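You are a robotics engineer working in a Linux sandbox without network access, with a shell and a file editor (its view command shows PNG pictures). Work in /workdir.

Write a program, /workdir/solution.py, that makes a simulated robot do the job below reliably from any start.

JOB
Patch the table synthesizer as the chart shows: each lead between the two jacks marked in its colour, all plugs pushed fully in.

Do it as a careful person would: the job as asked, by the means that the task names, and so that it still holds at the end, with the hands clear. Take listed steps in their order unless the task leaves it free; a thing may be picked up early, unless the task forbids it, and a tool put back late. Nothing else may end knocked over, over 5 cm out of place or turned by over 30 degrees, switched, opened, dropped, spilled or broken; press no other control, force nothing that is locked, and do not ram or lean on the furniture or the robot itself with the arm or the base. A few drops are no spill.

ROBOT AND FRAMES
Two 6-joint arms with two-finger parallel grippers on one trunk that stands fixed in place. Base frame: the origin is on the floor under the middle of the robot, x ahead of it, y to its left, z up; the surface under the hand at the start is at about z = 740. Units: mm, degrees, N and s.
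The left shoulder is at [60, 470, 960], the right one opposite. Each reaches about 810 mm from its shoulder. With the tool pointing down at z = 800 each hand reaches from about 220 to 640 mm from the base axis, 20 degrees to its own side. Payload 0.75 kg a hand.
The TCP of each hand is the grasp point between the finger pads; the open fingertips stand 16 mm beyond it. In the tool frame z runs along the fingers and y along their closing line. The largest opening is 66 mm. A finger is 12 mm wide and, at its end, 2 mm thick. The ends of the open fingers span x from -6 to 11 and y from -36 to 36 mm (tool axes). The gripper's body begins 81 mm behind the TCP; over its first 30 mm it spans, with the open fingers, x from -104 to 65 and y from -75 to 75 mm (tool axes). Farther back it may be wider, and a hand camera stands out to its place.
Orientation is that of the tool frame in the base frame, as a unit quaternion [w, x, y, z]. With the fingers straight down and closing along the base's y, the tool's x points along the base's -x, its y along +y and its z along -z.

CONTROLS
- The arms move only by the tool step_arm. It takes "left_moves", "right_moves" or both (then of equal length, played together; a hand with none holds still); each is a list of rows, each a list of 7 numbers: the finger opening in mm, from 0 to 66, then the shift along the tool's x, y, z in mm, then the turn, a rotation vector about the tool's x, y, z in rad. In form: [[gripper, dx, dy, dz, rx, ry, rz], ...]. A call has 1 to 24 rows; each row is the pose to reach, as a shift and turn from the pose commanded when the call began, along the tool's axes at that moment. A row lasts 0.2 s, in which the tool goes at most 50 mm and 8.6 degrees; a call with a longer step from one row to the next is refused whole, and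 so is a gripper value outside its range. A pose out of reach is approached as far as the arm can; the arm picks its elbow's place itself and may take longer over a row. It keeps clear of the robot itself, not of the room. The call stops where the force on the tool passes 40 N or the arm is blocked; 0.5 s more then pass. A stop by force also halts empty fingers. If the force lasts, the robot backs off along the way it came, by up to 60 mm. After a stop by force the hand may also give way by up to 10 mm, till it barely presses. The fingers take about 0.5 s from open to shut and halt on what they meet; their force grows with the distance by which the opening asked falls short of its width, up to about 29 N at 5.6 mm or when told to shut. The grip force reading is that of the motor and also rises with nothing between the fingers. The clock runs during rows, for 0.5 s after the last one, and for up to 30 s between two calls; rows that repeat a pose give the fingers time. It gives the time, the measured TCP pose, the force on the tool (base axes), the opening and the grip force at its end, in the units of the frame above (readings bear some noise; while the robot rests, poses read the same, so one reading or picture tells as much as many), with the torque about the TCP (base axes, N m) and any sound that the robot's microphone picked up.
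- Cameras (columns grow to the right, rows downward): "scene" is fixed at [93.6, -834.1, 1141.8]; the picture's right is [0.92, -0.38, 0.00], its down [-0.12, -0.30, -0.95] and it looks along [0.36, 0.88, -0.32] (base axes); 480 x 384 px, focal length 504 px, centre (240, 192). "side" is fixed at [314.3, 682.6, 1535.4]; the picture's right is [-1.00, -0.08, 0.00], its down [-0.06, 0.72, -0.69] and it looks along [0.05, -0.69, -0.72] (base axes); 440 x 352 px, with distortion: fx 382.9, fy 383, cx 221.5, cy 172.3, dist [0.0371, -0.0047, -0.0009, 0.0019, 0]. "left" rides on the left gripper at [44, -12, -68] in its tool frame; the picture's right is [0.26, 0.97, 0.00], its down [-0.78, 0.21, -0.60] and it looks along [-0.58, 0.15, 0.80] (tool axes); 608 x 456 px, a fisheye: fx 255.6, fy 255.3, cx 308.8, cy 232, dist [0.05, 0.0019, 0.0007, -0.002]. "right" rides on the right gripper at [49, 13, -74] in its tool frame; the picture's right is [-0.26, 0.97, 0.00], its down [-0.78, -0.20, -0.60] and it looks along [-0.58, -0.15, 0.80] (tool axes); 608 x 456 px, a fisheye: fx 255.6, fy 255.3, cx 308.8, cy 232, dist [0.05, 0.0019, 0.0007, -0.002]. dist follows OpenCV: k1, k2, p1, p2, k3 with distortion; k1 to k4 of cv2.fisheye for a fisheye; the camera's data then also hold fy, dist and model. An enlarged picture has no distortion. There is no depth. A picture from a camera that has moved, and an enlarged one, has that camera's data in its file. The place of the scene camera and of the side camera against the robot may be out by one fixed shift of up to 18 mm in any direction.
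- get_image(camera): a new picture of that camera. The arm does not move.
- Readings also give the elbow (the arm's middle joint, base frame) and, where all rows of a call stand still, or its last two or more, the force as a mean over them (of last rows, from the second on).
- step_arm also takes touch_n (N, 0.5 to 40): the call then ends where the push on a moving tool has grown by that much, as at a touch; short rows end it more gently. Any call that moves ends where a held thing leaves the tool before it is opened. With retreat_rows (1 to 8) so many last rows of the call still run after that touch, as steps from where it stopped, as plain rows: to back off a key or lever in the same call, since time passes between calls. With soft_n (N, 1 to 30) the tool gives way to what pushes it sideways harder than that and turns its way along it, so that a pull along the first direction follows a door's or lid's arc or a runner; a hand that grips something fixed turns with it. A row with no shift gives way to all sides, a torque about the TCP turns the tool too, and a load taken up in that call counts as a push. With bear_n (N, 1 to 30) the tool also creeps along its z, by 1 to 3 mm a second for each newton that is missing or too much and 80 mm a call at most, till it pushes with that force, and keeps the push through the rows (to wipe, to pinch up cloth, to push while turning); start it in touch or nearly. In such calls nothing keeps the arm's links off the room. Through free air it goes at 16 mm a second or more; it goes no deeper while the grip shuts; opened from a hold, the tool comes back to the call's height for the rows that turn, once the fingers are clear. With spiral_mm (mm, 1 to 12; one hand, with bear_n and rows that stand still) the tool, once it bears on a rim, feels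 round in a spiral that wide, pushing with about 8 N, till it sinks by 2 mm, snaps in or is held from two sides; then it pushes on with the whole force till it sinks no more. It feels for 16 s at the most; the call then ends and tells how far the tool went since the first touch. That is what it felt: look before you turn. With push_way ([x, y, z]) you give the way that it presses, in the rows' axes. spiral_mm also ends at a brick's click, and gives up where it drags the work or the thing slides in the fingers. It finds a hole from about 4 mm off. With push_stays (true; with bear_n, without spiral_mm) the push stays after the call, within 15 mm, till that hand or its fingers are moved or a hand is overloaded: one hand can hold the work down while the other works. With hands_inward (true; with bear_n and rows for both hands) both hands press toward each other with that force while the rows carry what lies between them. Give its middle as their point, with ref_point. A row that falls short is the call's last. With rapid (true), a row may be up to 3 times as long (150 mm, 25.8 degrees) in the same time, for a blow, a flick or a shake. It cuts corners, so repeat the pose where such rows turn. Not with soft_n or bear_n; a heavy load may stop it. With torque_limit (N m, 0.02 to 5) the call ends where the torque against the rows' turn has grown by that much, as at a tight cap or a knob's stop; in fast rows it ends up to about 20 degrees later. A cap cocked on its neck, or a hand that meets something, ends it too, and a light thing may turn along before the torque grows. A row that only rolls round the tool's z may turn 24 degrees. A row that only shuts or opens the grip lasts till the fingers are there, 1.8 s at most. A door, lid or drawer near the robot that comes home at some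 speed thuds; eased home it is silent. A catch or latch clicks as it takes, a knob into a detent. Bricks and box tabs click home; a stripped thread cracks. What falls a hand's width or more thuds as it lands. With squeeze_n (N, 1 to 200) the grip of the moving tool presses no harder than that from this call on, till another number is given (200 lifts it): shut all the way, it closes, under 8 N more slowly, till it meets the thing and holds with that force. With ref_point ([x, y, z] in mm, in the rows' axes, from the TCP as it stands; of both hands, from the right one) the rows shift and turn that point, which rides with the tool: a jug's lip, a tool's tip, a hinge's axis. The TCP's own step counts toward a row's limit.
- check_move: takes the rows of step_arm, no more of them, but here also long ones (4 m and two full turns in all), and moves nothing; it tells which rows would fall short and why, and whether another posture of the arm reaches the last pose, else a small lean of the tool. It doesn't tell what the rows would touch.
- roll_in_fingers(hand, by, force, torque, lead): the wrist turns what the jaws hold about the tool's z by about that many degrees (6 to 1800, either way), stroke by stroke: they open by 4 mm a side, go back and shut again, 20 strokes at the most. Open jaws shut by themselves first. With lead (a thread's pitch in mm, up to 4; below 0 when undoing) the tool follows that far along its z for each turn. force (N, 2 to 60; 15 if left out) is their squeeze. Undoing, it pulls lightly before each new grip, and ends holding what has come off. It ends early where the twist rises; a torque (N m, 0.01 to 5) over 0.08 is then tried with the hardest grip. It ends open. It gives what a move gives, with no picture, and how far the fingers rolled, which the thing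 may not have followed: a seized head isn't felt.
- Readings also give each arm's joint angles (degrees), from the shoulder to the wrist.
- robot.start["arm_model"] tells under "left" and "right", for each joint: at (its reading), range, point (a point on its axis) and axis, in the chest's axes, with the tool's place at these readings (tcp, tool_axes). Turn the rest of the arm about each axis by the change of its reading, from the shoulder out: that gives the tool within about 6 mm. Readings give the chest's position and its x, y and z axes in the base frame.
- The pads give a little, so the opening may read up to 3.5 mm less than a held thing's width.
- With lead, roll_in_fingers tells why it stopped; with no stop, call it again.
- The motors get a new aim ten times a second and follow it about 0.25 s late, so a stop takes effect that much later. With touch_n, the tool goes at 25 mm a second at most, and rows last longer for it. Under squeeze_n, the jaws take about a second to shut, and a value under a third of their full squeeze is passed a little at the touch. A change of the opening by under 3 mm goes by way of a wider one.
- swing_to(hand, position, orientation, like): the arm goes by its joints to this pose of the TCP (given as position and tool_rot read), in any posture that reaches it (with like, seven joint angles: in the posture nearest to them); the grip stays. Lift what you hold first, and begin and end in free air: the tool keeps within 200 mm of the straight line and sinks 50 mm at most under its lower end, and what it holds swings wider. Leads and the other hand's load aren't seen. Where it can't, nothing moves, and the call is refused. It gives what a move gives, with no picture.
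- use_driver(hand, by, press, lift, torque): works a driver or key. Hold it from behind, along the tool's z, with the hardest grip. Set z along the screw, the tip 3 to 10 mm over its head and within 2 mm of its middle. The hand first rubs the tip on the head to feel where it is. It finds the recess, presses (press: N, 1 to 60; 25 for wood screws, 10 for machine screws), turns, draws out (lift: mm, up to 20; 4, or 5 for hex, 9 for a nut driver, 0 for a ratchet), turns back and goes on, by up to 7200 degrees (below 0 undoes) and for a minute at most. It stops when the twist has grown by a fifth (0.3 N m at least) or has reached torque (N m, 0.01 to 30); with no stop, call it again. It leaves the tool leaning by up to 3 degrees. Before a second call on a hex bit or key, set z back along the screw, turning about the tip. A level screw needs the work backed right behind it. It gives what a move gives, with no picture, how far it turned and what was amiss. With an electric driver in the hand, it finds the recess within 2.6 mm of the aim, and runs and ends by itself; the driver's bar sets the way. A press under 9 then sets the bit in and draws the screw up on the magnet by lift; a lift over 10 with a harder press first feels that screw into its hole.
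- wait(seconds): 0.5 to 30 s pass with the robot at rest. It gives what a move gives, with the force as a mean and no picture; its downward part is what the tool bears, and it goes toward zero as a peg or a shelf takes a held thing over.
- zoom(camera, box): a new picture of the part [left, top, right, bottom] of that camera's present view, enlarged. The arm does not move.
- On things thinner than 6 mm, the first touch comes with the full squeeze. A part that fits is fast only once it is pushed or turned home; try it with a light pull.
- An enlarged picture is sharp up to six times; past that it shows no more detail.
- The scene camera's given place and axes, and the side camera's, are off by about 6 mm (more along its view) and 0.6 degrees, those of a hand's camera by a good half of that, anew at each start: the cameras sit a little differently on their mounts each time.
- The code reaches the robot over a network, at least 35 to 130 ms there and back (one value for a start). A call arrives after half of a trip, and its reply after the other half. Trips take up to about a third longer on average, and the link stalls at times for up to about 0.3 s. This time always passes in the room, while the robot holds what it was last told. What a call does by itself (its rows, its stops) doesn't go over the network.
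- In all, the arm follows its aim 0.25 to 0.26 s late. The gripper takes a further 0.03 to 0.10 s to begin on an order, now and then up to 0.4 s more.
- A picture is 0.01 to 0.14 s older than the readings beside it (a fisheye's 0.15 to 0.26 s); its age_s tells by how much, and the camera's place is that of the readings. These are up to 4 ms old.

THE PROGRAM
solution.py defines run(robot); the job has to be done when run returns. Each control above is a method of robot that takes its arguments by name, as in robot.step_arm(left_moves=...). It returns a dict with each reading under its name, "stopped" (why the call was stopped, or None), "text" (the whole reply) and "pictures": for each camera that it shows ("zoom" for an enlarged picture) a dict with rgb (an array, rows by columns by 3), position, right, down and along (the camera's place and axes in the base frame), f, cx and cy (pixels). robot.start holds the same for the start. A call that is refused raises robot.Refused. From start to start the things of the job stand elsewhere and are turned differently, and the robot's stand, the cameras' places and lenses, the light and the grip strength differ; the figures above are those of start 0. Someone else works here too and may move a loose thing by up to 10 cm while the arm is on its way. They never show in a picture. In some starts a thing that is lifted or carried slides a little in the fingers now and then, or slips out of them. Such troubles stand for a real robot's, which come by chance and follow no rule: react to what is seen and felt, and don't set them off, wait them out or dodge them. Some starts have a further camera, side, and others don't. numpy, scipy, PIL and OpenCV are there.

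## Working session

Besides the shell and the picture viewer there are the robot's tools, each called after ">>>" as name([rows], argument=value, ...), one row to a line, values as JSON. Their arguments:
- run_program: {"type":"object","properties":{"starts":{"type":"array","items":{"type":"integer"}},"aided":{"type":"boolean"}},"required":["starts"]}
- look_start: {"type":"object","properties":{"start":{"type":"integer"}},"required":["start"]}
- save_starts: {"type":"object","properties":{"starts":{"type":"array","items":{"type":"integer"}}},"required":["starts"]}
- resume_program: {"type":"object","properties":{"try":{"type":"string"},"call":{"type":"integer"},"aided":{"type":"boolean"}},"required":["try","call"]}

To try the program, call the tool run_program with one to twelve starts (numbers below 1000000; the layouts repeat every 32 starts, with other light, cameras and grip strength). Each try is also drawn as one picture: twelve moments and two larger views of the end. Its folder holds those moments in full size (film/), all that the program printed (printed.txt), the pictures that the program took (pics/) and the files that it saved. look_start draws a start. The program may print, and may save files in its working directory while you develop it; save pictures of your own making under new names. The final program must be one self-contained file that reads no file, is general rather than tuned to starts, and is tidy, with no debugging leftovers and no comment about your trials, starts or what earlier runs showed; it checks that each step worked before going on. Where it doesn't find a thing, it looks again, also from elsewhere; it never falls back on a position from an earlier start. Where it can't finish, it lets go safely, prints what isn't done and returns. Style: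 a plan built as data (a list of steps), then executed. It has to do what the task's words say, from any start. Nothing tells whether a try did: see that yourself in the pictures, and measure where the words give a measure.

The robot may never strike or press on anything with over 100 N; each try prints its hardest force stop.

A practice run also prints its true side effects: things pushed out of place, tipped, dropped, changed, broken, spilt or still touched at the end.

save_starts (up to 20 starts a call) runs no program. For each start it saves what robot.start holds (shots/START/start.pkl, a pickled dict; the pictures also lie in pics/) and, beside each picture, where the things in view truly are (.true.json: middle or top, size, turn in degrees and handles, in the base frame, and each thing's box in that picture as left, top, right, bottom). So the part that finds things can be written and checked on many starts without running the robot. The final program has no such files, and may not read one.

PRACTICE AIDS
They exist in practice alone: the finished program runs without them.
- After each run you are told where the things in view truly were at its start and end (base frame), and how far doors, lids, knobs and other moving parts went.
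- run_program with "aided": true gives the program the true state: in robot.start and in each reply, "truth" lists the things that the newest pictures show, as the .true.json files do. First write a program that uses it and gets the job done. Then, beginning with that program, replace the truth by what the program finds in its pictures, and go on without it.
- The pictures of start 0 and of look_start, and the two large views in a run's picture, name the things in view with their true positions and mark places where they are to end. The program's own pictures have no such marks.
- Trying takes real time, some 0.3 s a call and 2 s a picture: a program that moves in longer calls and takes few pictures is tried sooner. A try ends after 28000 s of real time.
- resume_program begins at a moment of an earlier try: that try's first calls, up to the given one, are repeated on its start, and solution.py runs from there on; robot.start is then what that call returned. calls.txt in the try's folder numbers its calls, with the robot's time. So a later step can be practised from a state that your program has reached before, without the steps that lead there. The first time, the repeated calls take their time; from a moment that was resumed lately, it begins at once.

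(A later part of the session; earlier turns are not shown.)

>>> run_program(starts=[417,419,420,423,424,428,430,431,432,434,435,437])

```text
start 417: the program ran to its end; ended at 961 s after 723 calls; force stops 0; side effects: none; picture: runs/036_start417/film.png
truly, at the start (base frame, mm): red patch lead middle [427.0, -240.0, 743.0]; red plug middle [408.0, -151.0, 746.0], turned 3.0 degrees; red plug middle [441.0, -140.0, 746.0], turned 157.0 degrees; yellow patch lead middle [429.0, 492.0, 743.0]; yellow plug middle [389.0, 404.0, 746.0], turned 35.0 degrees; yellow plug middle [426.0, 395.0, 746.0], turned 102.0 degrees; pink patch lead middle [591.0, 489.0, 743.0]; pink plug middle [559.0, 397.0, 746.0], turned 10.0 degrees; pink plug middle [596.0, 392.0, 746.0], turned 150.0 degrees; green patch lead middle [331.0, -237.0, 746.0]; green plug middle [301.0, -148.0, 746.0], turned 10.0 degrees; green plug middle [354.0, -147.0, 746.0], turned -18.0 degrees; purple patch lead middle [578.0, -216.0, 743.0]; purple plug middle [576.0, -119.0, 746.0], turned 145.0 degrees; purple plug middle [614.0, -126.0, 746.0], turned 10.0 degrees; blue patch lead middle [288.0, 413.0, 743.0]
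truly, at the end (base frame, mm): red patch lead middle [540.0, 192.0, 854.0]; red plug middle [499.0, 135.0, 807.0], turned 129.0 degrees; red plug middle [501.0, 246.0, 807.0], turned 23.0 degrees; yellow patch lead middle [504.0, 166.0, 861.0]; yellow plug middle [498.0, 79.0, 807.0], turned 113.0 degrees; yellow plug middle [469.0, 247.0, 807.0], turned -168.0 degrees; pink patch lead middle [479.0, 247.0, 862.0]; pink plug middle [405.0, 248.0, 807.0], turned -153.0 degrees; pink plug middle [468.0, 191.0, 807.0], turned 171.0 degrees; green patch lead middle [492.0, 154.0, 862.0]; green plug middle [467.0, 135.0, 807.0], turned -171.0 degrees; green plug middle [436.0, 192.0, 807.0], turned 150.0 degrees; purple patch lead middle [458.0, 118.0, 858.0]; purple plug middle [464.0, 23.0, 807.0], turned 13.0 degrees; purple plug middle [404.0, 192.0, 807.0], turned -122.0 degrees; blue patch lead middle [477.0, 100.0, 859.0]
723 All leads are patched.

start 419: the program ran to its end; ended at 1009 s after 755 calls; force stops 0; side effects: none; picture: runs/036_start419/film.png
truly, at the start (base frame, mm): red patch lead middle [470.0, -420.0, 743.0]; red plug middle [444.0, -327.0, 746.0], turned 132.0 degrees; red plug middle [482.0, -325.0, 746.0], turned 24.0 degrees; yellow patch lead middle [448.0, 317.0, 743.0]; yellow plug middle [426.0, 223.0, 746.0], turned 35.0 degrees; yellow plug middle [464.0, 222.0, 746.0], turned 127.0 degrees; pink patch lead middle [632.0, 328.0, 743.0]; pink plug middle [604.0, 235.0, 746.0], turned 7.0 degrees; pink plug middle [641.0, 232.0, 746.0], turned 159.0 degrees; green patch lead middle [361.0, -384.0, 743.0]; green plug middle [340.0, -289.0, 746.0], turned 22.0 degrees; green plug middle [378.0,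 -288.0, 746.0], turned 170.0 degrees; purple patch lead middle [686.0, -385.0, 743.0]; purple plug middle [635.0, -302.0, 746.0], turned 176.0 degrees; purple plug middle [670.0, -289.0, 746.0], turned 41.0 degrees; blue patch lead middle [335.0, 326.0, 743.0]
truly, at the end (base frame, mm): red patch lead middle [563.0, 55.0, 859.0]; red plug middle [515.0, 102.0, 807.0], turned -5.0 degrees; red plug middle [533.0, -8.0, 807.0], turned 17.0 degrees; yellow patch lead middle [539.0, 22.0, 854.0]; yellow plug middle [484.0, 97.0, 807.0], turned 162.0 degrees; yellow plug middle [542.0, -64.0, 807.0], turned -74.0 degrees; pink patch lead middle [484.0, 86.0, 884.0]; pink plug middle [492.0, 41.0, 807.0], turned -176.0 degrees; pink plug middle [421.0, 87.0, 807.0], turned 16.0 degrees; green patch lead middle [517.0, 34.0, 873.0]; green plug middle [461.0, 36.0, 807.0], turned -16.0 degrees; green plug middle [501.0, -14.0, 807.0], turned 34.0 degrees; purple patch lead middle [493.0, -38.0, 873.0]; purple plug middle [429.0, 31.0, 807.0], turned 29.0 degrees; purple plug middle [519.0, -124.0, 807.0], turned 1.0 degrees; blue patch lead middle [517.0, -47.0, 854.0]
755 All leads are patched.

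start 420: the program ran to its end; ended at 1031 s after 752 calls; force stops 0; side effects: none; picture: runs/036_start420/film.png
truly, at the start (base frame, mm): red patch lead middle [508.0, -330.0, 743.0]; red plug middle [440.0, -258.0, 746.0], turned 129.0 degrees; red plug middle [474.0, -242.0, 746.0], turned -154.0 degrees; yellow patch lead middle [459.0, 360.0, 743.0]; yellow plug middle [427.0, 269.0, 746.0], turned 25.0 degrees; yellow plug middle [464.0, 264.0, 746.0], turned 125.0 degrees; pink patch lead middle [628.0, 399.0, 753.0]; pink plug middle [638.0, 306.0, 746.0], turned 3.0 degrees; pink plug middle [653.0, 308.0, 746.0], turned 16.0 degrees; green patch lead middle [317.0, -291.0, 743.0]; green plug middle [339.0, -196.0, 746.0], turned -21.0 degrees; green plug middle [373.0, -212.0, 746.0], turned -19.0 degrees; purple patch lead middle [662.0, -316.0, 743.0]; purple plug middle [641.0, -221.0, 746.0], turned 157.0 degrees; purple plug middle [679.0, -220.0, 746.0], turned 22.0 degrees; blue patch lead middle [357.0, 376.0, 743.0]
truly, at the end (base frame, mm): red patch lead middle [584.0, 96.0, 859.0]; red plug middle [549.0, 36.0, 807.0], turned 10.0 degrees; red plug middle [556.0, 147.0, 807.0], turned 91.0 degrees; yellow patch lead middle [564.0, 65.0, 855.0]; yellow plug middle [545.0, -20.0, 807.0], turned 130.0 degrees; yellow plug middle [524.0, 149.0, 807.0], turned 162.0 degrees; pink patch lead middle [533.0, 140.0, 857.0]; pink plug middle [461.0, 154.0, 807.0], turned 6.0 degrees; pink plug middle [520.0, 93.0, 807.0], turned -5.0 degrees; green patch lead middle [543.0, 80.0, 873.0]; green plug middle [489.0, 96.0, 807.0], turned -13.0 degrees; green plug middle [517.0, 38.0, 807.0], turned 21.0 degrees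; purple patch lead middle [503.0, 20.0, 860.0]; purple plug middle [509.0, -74.0, 807.0], turned -9.0 degrees; purple plug middle [457.0, 98.0, 807.0], turned -151.0 degrees; blue patch lead middle [525.0, 3.0, 859.0]
241 patch pink - the fingers stand 0.0 mm apart, which is not a plug
752 All leads are patched.

start 423: the program ran to its end; ended at 890 s after 683 calls; force stops 0; side effects: none; picture: runs/036_start423/film.png
truly, at the start (base frame, mm): red patch lead middle [409.0, -301.0, 743.0]; red plug middle [394.0, -205.0, 746.0], turned 120.0 degrees; red plug middle [432.0, -207.0, 746.0], turned 20.0 degrees; yellow patch lead middle [407.0, 400.0, 743.0]; yellow plug middle [392.0, 304.0, 746.0], turned 52.0 degrees; yellow plug middle [430.0, 306.0, 746.0], turned 118.0 degrees; pink patch lead middle [602.0, 379.0, 743.0]; pink plug middle [626.0, 285.0, 746.0], turned 41.0 degrees; pink plug middle [660.0, 302.0, 746.0], turned -173.0 degrees; green patch lead middle [335.0, -310.0, 743.0]; green plug middle [317.0, -214.0, 746.0], turned 20.0 degrees; green plug middle [355.0, -215.0, 746.0], turned 168.0 degrees; purple patch lead middle [590.0, -322.0, 743.0]; purple plug middle [569.0, -227.0, 746.0], turned 157.0 degrees; purple plug middle [607.0, -226.0, 746.0], turned 22.0 degrees; blue patch lead middle [334.0, 452.0, 743.0]
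truly, at the end (base frame, mm): red patch lead middle [518.0, 154.0, 861.0]; red plug middle [480.0, 93.0, 807.0], turned 29.0 degrees; red plug middle [483.0, 204.0, 807.0], turned 94.0 degrees; yellow patch lead middle [489.0, 123.0, 860.0]; yellow plug middle [479.0, 37.0, 807.0], turned 131.0 degrees; yellow plug middle [451.0, 205.0, 807.0], turned -180.0 degrees; pink patch lead middle [444.0, 196.0, 887.0]; pink plug middle [449.0, 149.0, 807.0], turned 167.0 degrees; pink plug middle [387.0, 207.0, 807.0], turned -2.0 degrees; green patch lead middle [461.0, 130.0, 871.0]; green plug middle [448.0, 93.0, 807.0], turned 32.0 degrees; green plug middle [418.0, 150.0, 807.0], turned 90.0 degrees; purple patch lead middle [436.0, 76.0, 862.0]; purple plug middle [445.0, -18.0, 807.0], turned 22.0 degrees; purple plug middle [386.0, 151.0, 807.0], turned -120.0 degrees; blue patch lead middle [460.0, 43.0, 847.0]
683 All leads are patched.

start 424: the program ran to its end; ended at 905 s after 671 calls; force stops 0; side effects: none; picture: runs/036_start424/film.png
truly, at the start (base frame, mm): red patch lead middle [410.0, -302.0, 743.0]; red plug middle [381.0, -210.0, 746.0], turned 134.0 degrees; red plug middle [419.0, -206.0, 746.0], turned 26.0 degrees; yellow patch lead middle [435.0, 417.0, 748.0]; yellow plug middle [386.0, 342.0, 746.0], turned 155.0 degrees; yellow plug middle [416.0, 322.0, 746.0], turned 172.0 degrees; pink patch lead middle [638.0, 397.0, 743.0]; pink plug middle [589.0, 313.0, 746.0], turned -4.0 degrees; pink plug middle [625.0, 301.0, 746.0], turned 142.0 degrees; green patch lead middle [331.0, -326.0, 743.0]; green plug middle [298.0, -234.0, 746.0], turned 29.0 degrees; green plug middle [336.0, -229.0,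 746.0], turned 177.0 degrees; purple patch lead middle [576.0, -288.0, 743.0]; purple plug middle [569.0, -191.0, 746.0], turned 148.0 degrees; purple plug middle [607.0, -196.0, 746.0], turned 13.0 degrees; blue patch lead middle [342.0, 412.0, 743.0]
truly, at the end (base frame, mm): red patch lead middle [517.0, 145.0, 860.0]; red plug middle [474.0, 195.0, 807.0], turned 2.0 degrees; red plug middle [481.0, 84.0, 807.0], turned 33.0 degrees; yellow patch lead middle [486.0, 113.0, 855.0]; yellow plug middle [484.0, 28.0, 807.0], turned 119.0 degrees; yellow plug middle [443.0, 193.0, 807.0], turned 6.0 degrees; pink patch lead middle [420.0, 165.0, 884.0]; pink plug middle [446.0, 138.0, 807.0], turned 164.0 degrees; pink plug middle [379.0, 190.0, 807.0], turned 3.0 degrees; green patch lead middle [473.0, 123.0, 869.0]; green plug middle [414.0, 136.0, 807.0], turned 1.0 degrees; green plug middle [449.0, 82.0, 807.0], turned 27.0 degrees; purple patch lead middle [444.0, 64.0, 868.0]; purple plug middle [382.0, 134.0, 807.0], turned 27.0 degrees; purple plug middle [455.0, -30.0, 807.0], turned 8.0 degrees; blue patch lead middle [461.0, 47.0, 857.0]
671 All leads are patched.

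start 428: the program ran to its end; ended at 930 s after 681 calls; force stops 0; side effects: none; picture: runs/036_start428/film.png
truly, at the start (base frame, mm): red patch lead middle [403.0, -383.0, 743.0]; red plug middle [399.0, -286.0, 746.0], turned 116.0 degrees; red plug middle [436.0, -292.0, 746.0], turned 12.0 degrees; yellow patch lead middle [386.0, 291.0, 743.0]; yellow plug middle [373.0, 195.0, 746.0], turned 36.0 degrees; yellow plug middle [411.0, 197.0, 746.0], turned 136.0 degrees; pink patch lead middle [613.0, 293.0, 743.0]; pink plug middle [572.0, 205.0, 746.0], turned 1.0 degrees; pink plug middle [609.0, 196.0, 746.0], turned 148.0 degrees; green patch lead middle [346.0, -402.0, 743.0]; green plug middle [315.0, -310.0, 746.0], turned 28.0 degrees; green plug middle [352.0, -305.0, 746.0], turned 177.0 degrees; purple patch lead middle [655.0, -377.0, 743.0]; purple plug middle [587.0, -307.0, 746.0], turned -171.0 degrees; purple plug middle [619.0, -287.0, 746.0], turned 54.0 degrees; blue patch lead middle [326.0, 301.0, 743.0]
truly, at the end (base frame, mm): red patch lead middle [525.0, 51.0, 864.0]; red plug middle [477.0, 97.0, 807.0], turned -8.0 degrees; red plug middle [499.0, -12.0, 807.0], turned 20.0 degrees; yellow patch lead middle [502.0, 19.0, 858.0]; yellow plug middle [510.0, -67.0, 807.0], turned 115.0 degrees; yellow plug middle [446.0, 91.0, 807.0], turned 160.0 degrees; pink patch lead middle [427.0, 19.0, 824.0]; pink plug middle [457.0, 36.0, 807.0], turned 165.0 degrees; pink plug middle [383.0, 79.0, 807.0], turned -125.0 degrees; green patch lead middle [482.0, 23.0, 878.0]; green plug middle [426.0, 30.0, 807.0], turned -7.0 degrees; green plug middle [468.0, -19.0, 807.0], turned 18.0 degrees;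 purple patch lead middle [447.0, -53.0, 878.0]; purple plug middle [394.0, 24.0, 807.0], turned 31.0 degrees; purple plug middle [490.0, -128.0, 807.0], turned 2.0 degrees; blue patch lead middle [455.0, -85.0, 837.0]
681 All leads are patched.

start 430: the program ran to its end; ended at 962 s after 732 calls; force stops 0; side effects: none; picture: runs/036_start430/film.png
truly, at the start (base frame, mm): red patch lead middle [432.0, -313.0, 744.0]; red plug middle [394.0, -225.0, 746.0], turned -165.0 degrees; red plug middle [429.0, -217.0, 746.0], turned -168.0 degrees; yellow patch lead middle [458.0, 392.0, 745.0]; yellow plug middle [409.0, 316.0, 746.0], turned -39.0 degrees; yellow plug middle [444.0, 298.0, 747.0], turned -28.0 degrees; pink patch lead middle [537.0, 297.0, 743.0]; pink plug middle [580.0, 210.0, 746.0], turned 142.0 degrees; pink plug middle [611.0, 233.0, 746.0], turned -155.0 degrees; green patch lead middle [338.0, -338.0, 743.0]; green plug middle [304.0, -247.0, 746.0], turned 29.0 degrees; green plug middle [342.0, -241.0, 746.0], turned 177.0 degrees; purple patch lead middle [558.0, -352.0, 743.0]; purple plug middle [583.0, -258.0, 746.0], turned 130.0 degrees; purple plug middle [617.0, -275.0, 746.0], turned -5.0 degrees; blue patch lead middle [342.0, 365.0, 743.0]
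truly, at the end (base frame, mm): red patch lead middle [471.0, 97.0, 857.0]; red plug middle [433.0, 155.0, 807.0], turned -20.0 degrees; red plug middle [429.0, 44.0, 807.0], turned 8.0 degrees; yellow patch lead middle [434.0, 77.0, 861.0]; yellow plug middle [401.0, 156.0, 807.0], turned -20.0 degrees; yellow plug middle [427.0, -12.0, 807.0], turned -52.0 degrees; pink patch lead middle [365.0, 131.0, 893.0]; pink plug middle [399.0, 101.0, 807.0], turned 161.0 degrees; pink plug middle [337.0, 159.0, 807.0], turned 0.0 degrees; green patch lead middle [421.0, 83.0, 877.0]; green plug middle [367.0, 102.0, 807.0], turned -30.0 degrees; green plug middle [397.0, 45.0, 807.0], turned 4.0 degrees; purple patch lead middle [365.0, 38.0, 850.0]; purple plug middle [393.0, -67.0, 807.0], turned 1.0 degrees; purple plug middle [335.0, 103.0, 807.0], turned -142.0 degrees; blue patch lead middle [406.0, 4.0, 856.0]
522 patch black - the fingers stand 0.0 mm apart, which is not a plug
732 All leads are patched.

start 431: the program ran to its end; ended at 1022 s after 758 calls; force stops 0; side effects: none; picture: runs/036_start431/film.png
truly, at the start (base frame, mm): red patch lead middle [417.0, -324.0, 743.0]; red plug middle [398.0, -229.0, 746.0], turned 128.0 degrees; red plug middle [436.0, -229.0, 746.0], turned 20.0 degrees; yellow patch lead middle [382.0, 393.0, 743.0]; yellow plug middle [368.0, 297.0, 746.0], turned 36.0 degrees; yellow plug middle [405.0, 299.0, 746.0], turned 135.0 degrees; pink patch lead middle [558.0, 332.0, 744.0]; pink plug middle [594.0, 241.0, 746.0], turned -107.0 degrees; pink plug middle [624.0, 263.0, 746.0], turned -93.0 degrees; green patch lead middle [325.0, -333.0, 743.0]; green plug middle [319.0, -237.0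, 746.0], turned 13.0 degrees; green plug middle [356.0, -242.0, 746.0], turned 161.0 degrees; purple patch lead middle [582.0, -307.0, 743.0]; purple plug middle [594.0, -211.0, 746.0], turned 137.0 degrees; purple plug middle [630.0, -223.0, 746.0], turned 2.0 degrees; blue patch lead middle [277.0, 339.0, 743.0]
truly, at the end (base frame, mm): red patch lead middle [479.0, 92.0, 851.0]; red plug middle [441.0, 151.0, 807.0], turned -3.0 degrees; red plug middle [435.0, 39.0, 807.0], turned 24.0 degrees; yellow patch lead middle [446.0, 67.0, 854.0]; yellow plug middle [409.0, 152.0, 807.0], turned 161.0 degrees; yellow plug middle [432.0, -17.0, 807.0], turned -67.0 degrees; pink patch lead middle [377.0, 133.0, 882.0]; pink plug middle [406.0, 97.0, 807.0], turned 162.0 degrees; pink plug middle [345.0, 156.0, 807.0], turned -43.0 degrees; green patch lead middle [417.0, 72.0, 878.0]; green plug middle [403.0, 41.0, 807.0], turned 16.0 degrees; green plug middle [374.0, 98.0, 807.0], turned 63.0 degrees; purple patch lead middle [387.0, 24.0, 862.0]; purple plug middle [397.0, -71.0, 807.0], turned 0.0 degrees; purple plug middle [342.0, 100.0, 807.0], turned -163.0 degrees; blue patch lead middle [415.0, -1.0, 860.0]
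414 patch blue - the fingers stand 0.0 mm apart, which is not a plug
758 All leads are patched.

start 432: the program ran to its end; ended at 984 s after 745 calls; force stops 0; side effects: none; picture: runs/036_start432/film.png
truly, at the start (base frame, mm): red patch lead middle [533.0, -194.0, 748.0]; red plug middle [462.0, -131.0, 746.0], turned -127.0 degrees; red plug middle [482.0, -120.0, 747.0], turned -142.0 degrees; yellow patch lead middle [476.0, 478.0, 743.0]; yellow plug middle [441.0, 388.0, 746.0], turned 23.0 degrees; yellow plug middle [478.0, 381.0, 746.0], turned 123.0 degrees; pink patch lead middle [700.0, 338.0, 743.0]; pink plug middle [652.0, 253.0, 746.0], turned -3.0 degrees; pink plug middle [688.0, 242.0, 746.0], turned 143.0 degrees; green patch lead middle [389.0, -224.0, 743.0]; green plug middle [352.0, -135.0, 746.0], turned 32.0 degrees; green plug middle [389.0, -127.0, 746.0], turned -180.0 degrees; purple patch lead middle [616.0, -218.0, 743.0]; purple plug middle [601.0, -123.0, 746.0], turned 129.0 degrees; purple plug middle [639.0, -124.0, 746.0], turned 43.0 degrees; blue patch lead middle [346.0, 462.0, 743.0]
truly, at the end (base frame, mm): red patch lead middle [554.0, 184.0, 845.0]; red plug middle [521.0, 247.0, 807.0], turned -145.0 degrees; red plug middle [507.0, 136.0, 807.0], turned -83.0 degrees; yellow patch lead middle [517.0, 166.0, 859.0]; yellow plug middle [500.0, 81.0, 807.0], turned 107.0 degrees; yellow plug middle [489.0, 251.0, 807.0], turned 173.0 degrees; pink patch lead middle [497.0, 256.0, 848.0]; pink plug middle [425.0, 259.0, 807.0], turned 156.0 degrees; pink plug middle [482.0, 196.0, 807.0], turned -155.0 degrees; green patch lead middle [506.0, 170.0, 866.0]; green plug middle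 [450.0, 199.0, 807.0], turned 26.0 degrees; green plug middle [475.0, 140.0, 807.0], turned -7.0 degrees; purple patch lead middle [463.0, 123.0, 859.0]; purple plug middle [462.0, 29.0, 807.0], turned -21.0 degrees; purple plug middle [418.0, 203.0, 807.0], turned -142.0 degrees; blue patch lead middle [481.0, 104.0, 859.0]
745 All leads are patched.

start 434: the program ran to its end; ended at 1091 s after 873 calls; force stops 0; side effects: none; picture: runs/036_start434/film.png
truly, at the start (base frame, mm): red patch lead middle [461.0, -333.0, 743.0]; red plug middle [451.0, -237.0, 746.0], turned 123.0 degrees; red plug middle [489.0, -240.0, 746.0], turned 15.0 degrees; yellow patch lead middle [461.0, 372.0, 743.0]; yellow plug middle [443.0, 277.0, 746.0], turned 50.0 degrees; yellow plug middle [481.0, 277.0, 746.0], turned 116.0 degrees; pink patch lead middle [674.0, 346.0, 743.0]; pink plug middle [642.0, 254.0, 746.0], turned 7.0 degrees; pink plug middle [680.0, 249.0, 746.0], turned 154.0 degrees; green patch lead middle [342.0, -367.0, 743.0]; green plug middle [359.0, -271.0, 746.0], turned 0.0 degrees; green plug middle [394.0, -285.0, 746.0], turned 147.0 degrees; purple patch lead middle [643.0, -341.0, 743.0]; purple plug middle [616.0, -248.0, 746.0], turned 160.0 degrees; purple plug middle [654.0, -245.0, 746.0], turned 25.0 degrees; blue patch lead middle [332.0, 353.0, 743.0]
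truly, at the end (base frame, mm): red patch lead middle [576.0, 106.0, 856.0]; red plug middle [529.0, 150.0, 807.0], turned 29.0 degrees; red plug middle [548.0, 40.0, 807.0], turned 37.0 degrees; yellow patch lead middle [549.0, 70.0, 858.0]; yellow plug middle [557.0, -15.0, 807.0], turned 109.0 degrees; yellow plug middle [497.0, 145.0, 807.0], turned 165.0 degrees; pink patch lead middle [477.0, 71.0, 826.0]; pink plug middle [506.0, 90.0, 807.0], turned -179.0 degrees; pink plug middle [434.0, 134.0, 807.0], turned 178.0 degrees; green patch lead middle [531.0, 82.0, 873.0]; green plug middle [475.0, 84.0, 807.0], turned -7.0 degrees; green plug middle [516.0, 35.0, 807.0], turned 18.0 degrees; purple patch lead middle [509.0, 15.0, 860.0]; purple plug middle [535.0, -75.0, 807.0], turned 3.0 degrees; purple plug middle [444.0, 79.0, 807.0], turned -127.0 degrees; blue patch lead middle [531.0, -2.0, 851.0]
873 All leads are patched.

start 435: the program ran to its end; ended at 935 s after 684 calls; force stops 0; side effects: none; picture: runs/036_start435/film.png
truly, at the start (base frame, mm): red patch lead middle [401.0, -326.0, 743.0]; red plug middle [399.0, -229.0, 746.0], turned 118.0 degrees; red plug middle [436.0, -236.0, 746.0], turned 10.0 degrees; yellow patch lead middle [408.0, 357.0, 743.0]; yellow plug middle [386.0, 263.0, 746.0], turned 31.0 degrees; yellow plug middle [424.0, 261.0, 746.0], turned 131.0 degrees; pink patch lead middle [569.0, 362.0, 743.0]; pink plug middle [551.0, 266.0, 746.0], turned 16.0 degrees; pink plug middle [589.0, 267.0, 746.0], turned 163.0 degrees; green patch lead middle [302.0, -360.0, 743.0]; green plug middle [312.0, -263.0, 746.0], turned 4.0 degrees; green plug middle [348.0, -274.0, 746.0],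 turned 151.0 degrees; purple patch lead middle [559.0, -370.0, 743.0]; purple plug middle [549.0, -273.0, 746.0], turned 164.0 degrees; purple plug middle [587.0, -277.0, 746.0], turned 155.0 degrees; blue patch lead middle [301.0, 360.0, 743.0]
truly, at the end (base frame, mm): red patch lead middle [468.0, 98.0, 847.0]; red plug middle [445.0, 37.0, 807.0], turned 10.0 degrees; red plug middle [430.0, 148.0, 807.0], turned 78.0 degrees; yellow patch lead middle [450.0, 67.0, 849.0]; yellow plug middle [399.0, 143.0, 807.0], turned 159.0 degrees; yellow plug middle [453.0, -19.0, 807.0], turned -78.0 degrees; pink patch lead middle [414.0, 116.0, 858.0]; pink plug middle [406.0, 88.0, 807.0], turned 161.0 degrees; pink plug middle [335.0, 135.0, 807.0], turned 20.0 degrees; green patch lead middle [430.0, 74.0, 878.0]; green plug middle [374.0, 84.0, 807.0], turned -22.0 degrees; green plug middle [413.0, 33.0, 807.0], turned 13.0 degrees; purple patch lead middle [403.0, 9.0, 871.0]; purple plug middle [343.0, 80.0, 807.0], turned 28.0 degrees; purple plug middle [428.0, -78.0, 807.0], turned 23.0 degrees; blue patch lead middle [434.0, -18.0, 844.0]
684 All leads are patched.

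start 437: the program ran to its end; ended at 1531 s after 1146 calls; force stops 0; side effects: none; picture: runs/036_start437/film.png
truly, at the start (base frame, mm): red patch lead middle [390.0, -307.0, 743.0]; red plug middle [376.0, -211.0, 746.0], turned 118.0 degrees; red plug middle [414.0, -213.0, 746.0], turned 20.0 degrees; yellow patch lead middle [368.0, 349.0, 744.0]; yellow plug middle [377.0, 252.0, 746.0], turned -167.0 degrees; yellow plug middle [410.0, 263.0, 746.0], turned -165.0 degrees; pink patch lead middle [720.0, 322.0, 743.0]; pink plug middle [650.0, 255.0, 746.0], turned -20.0 degrees; pink plug middle [681.0, 233.0, 746.0], turned 127.0 degrees; green patch lead middle [338.0, -376.0, 743.0]; green plug middle [320.0, -281.0, 746.0], turned 20.0 degrees; green plug middle [358.0, -281.0, 746.0], turned 168.0 degrees; purple patch lead middle [608.0, -292.0, 743.0]; purple plug middle [580.0, -199.0, 746.0], turned 161.0 degrees; purple plug middle [617.0, -195.0, 746.0], turned 26.0 degrees; blue patch lead middle [326.0, 370.0, 744.0]
truly, at the end (base frame, mm): red patch lead middle [498.0, 106.0, 858.0]; red plug middle [459.0, 159.0, 807.0], turned 11.0 degrees; red plug middle [457.0, 48.0, 807.0], turned 30.0 degrees; yellow patch lead middle [437.0, 55.0, 818.0]; yellow plug middle [427.0, 160.0, 807.0], turned -178.0 degrees; yellow plug middle [455.0, -8.0, 807.0], turned -148.0 degrees; pink patch lead middle [399.0, 86.0, 821.0]; pink plug middle [426.0, 104.0, 807.0], turned -180.0 degrees; pink plug middle [363.0, 161.0, 807.0], turned -130.0 degrees; green patch lead middle [453.0, 312.0, 747.0]; green plug middle [524.0, 224.0, 746.0], turned -145.0 degrees; green plug middle [383.0, 269.0, 746.0], turned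 67.0 degrees; purple patch lead middle [416.0, -1.0, 847.0]; purple plug middle [423.0, -64.0, 807.0], turned 0.0 degrees; purple plug middle [362.0, 105.0, 808.0], turned -121.0 degrees; blue patch lead middle [431.0, 2.0, 843.0]
443 patch green - the plug would not snap home
983 inspect - the fingers stand 6.3 mm apart, which is not a plug
1032 patch green - the fingers stand 12.9 mm apart, which is not a plug
1063 patch green - the fingers stand 12.9 mm apart, which is not a plug
1120 patch green - the plug lies askew in the fingers
1146 Not patched: green
```

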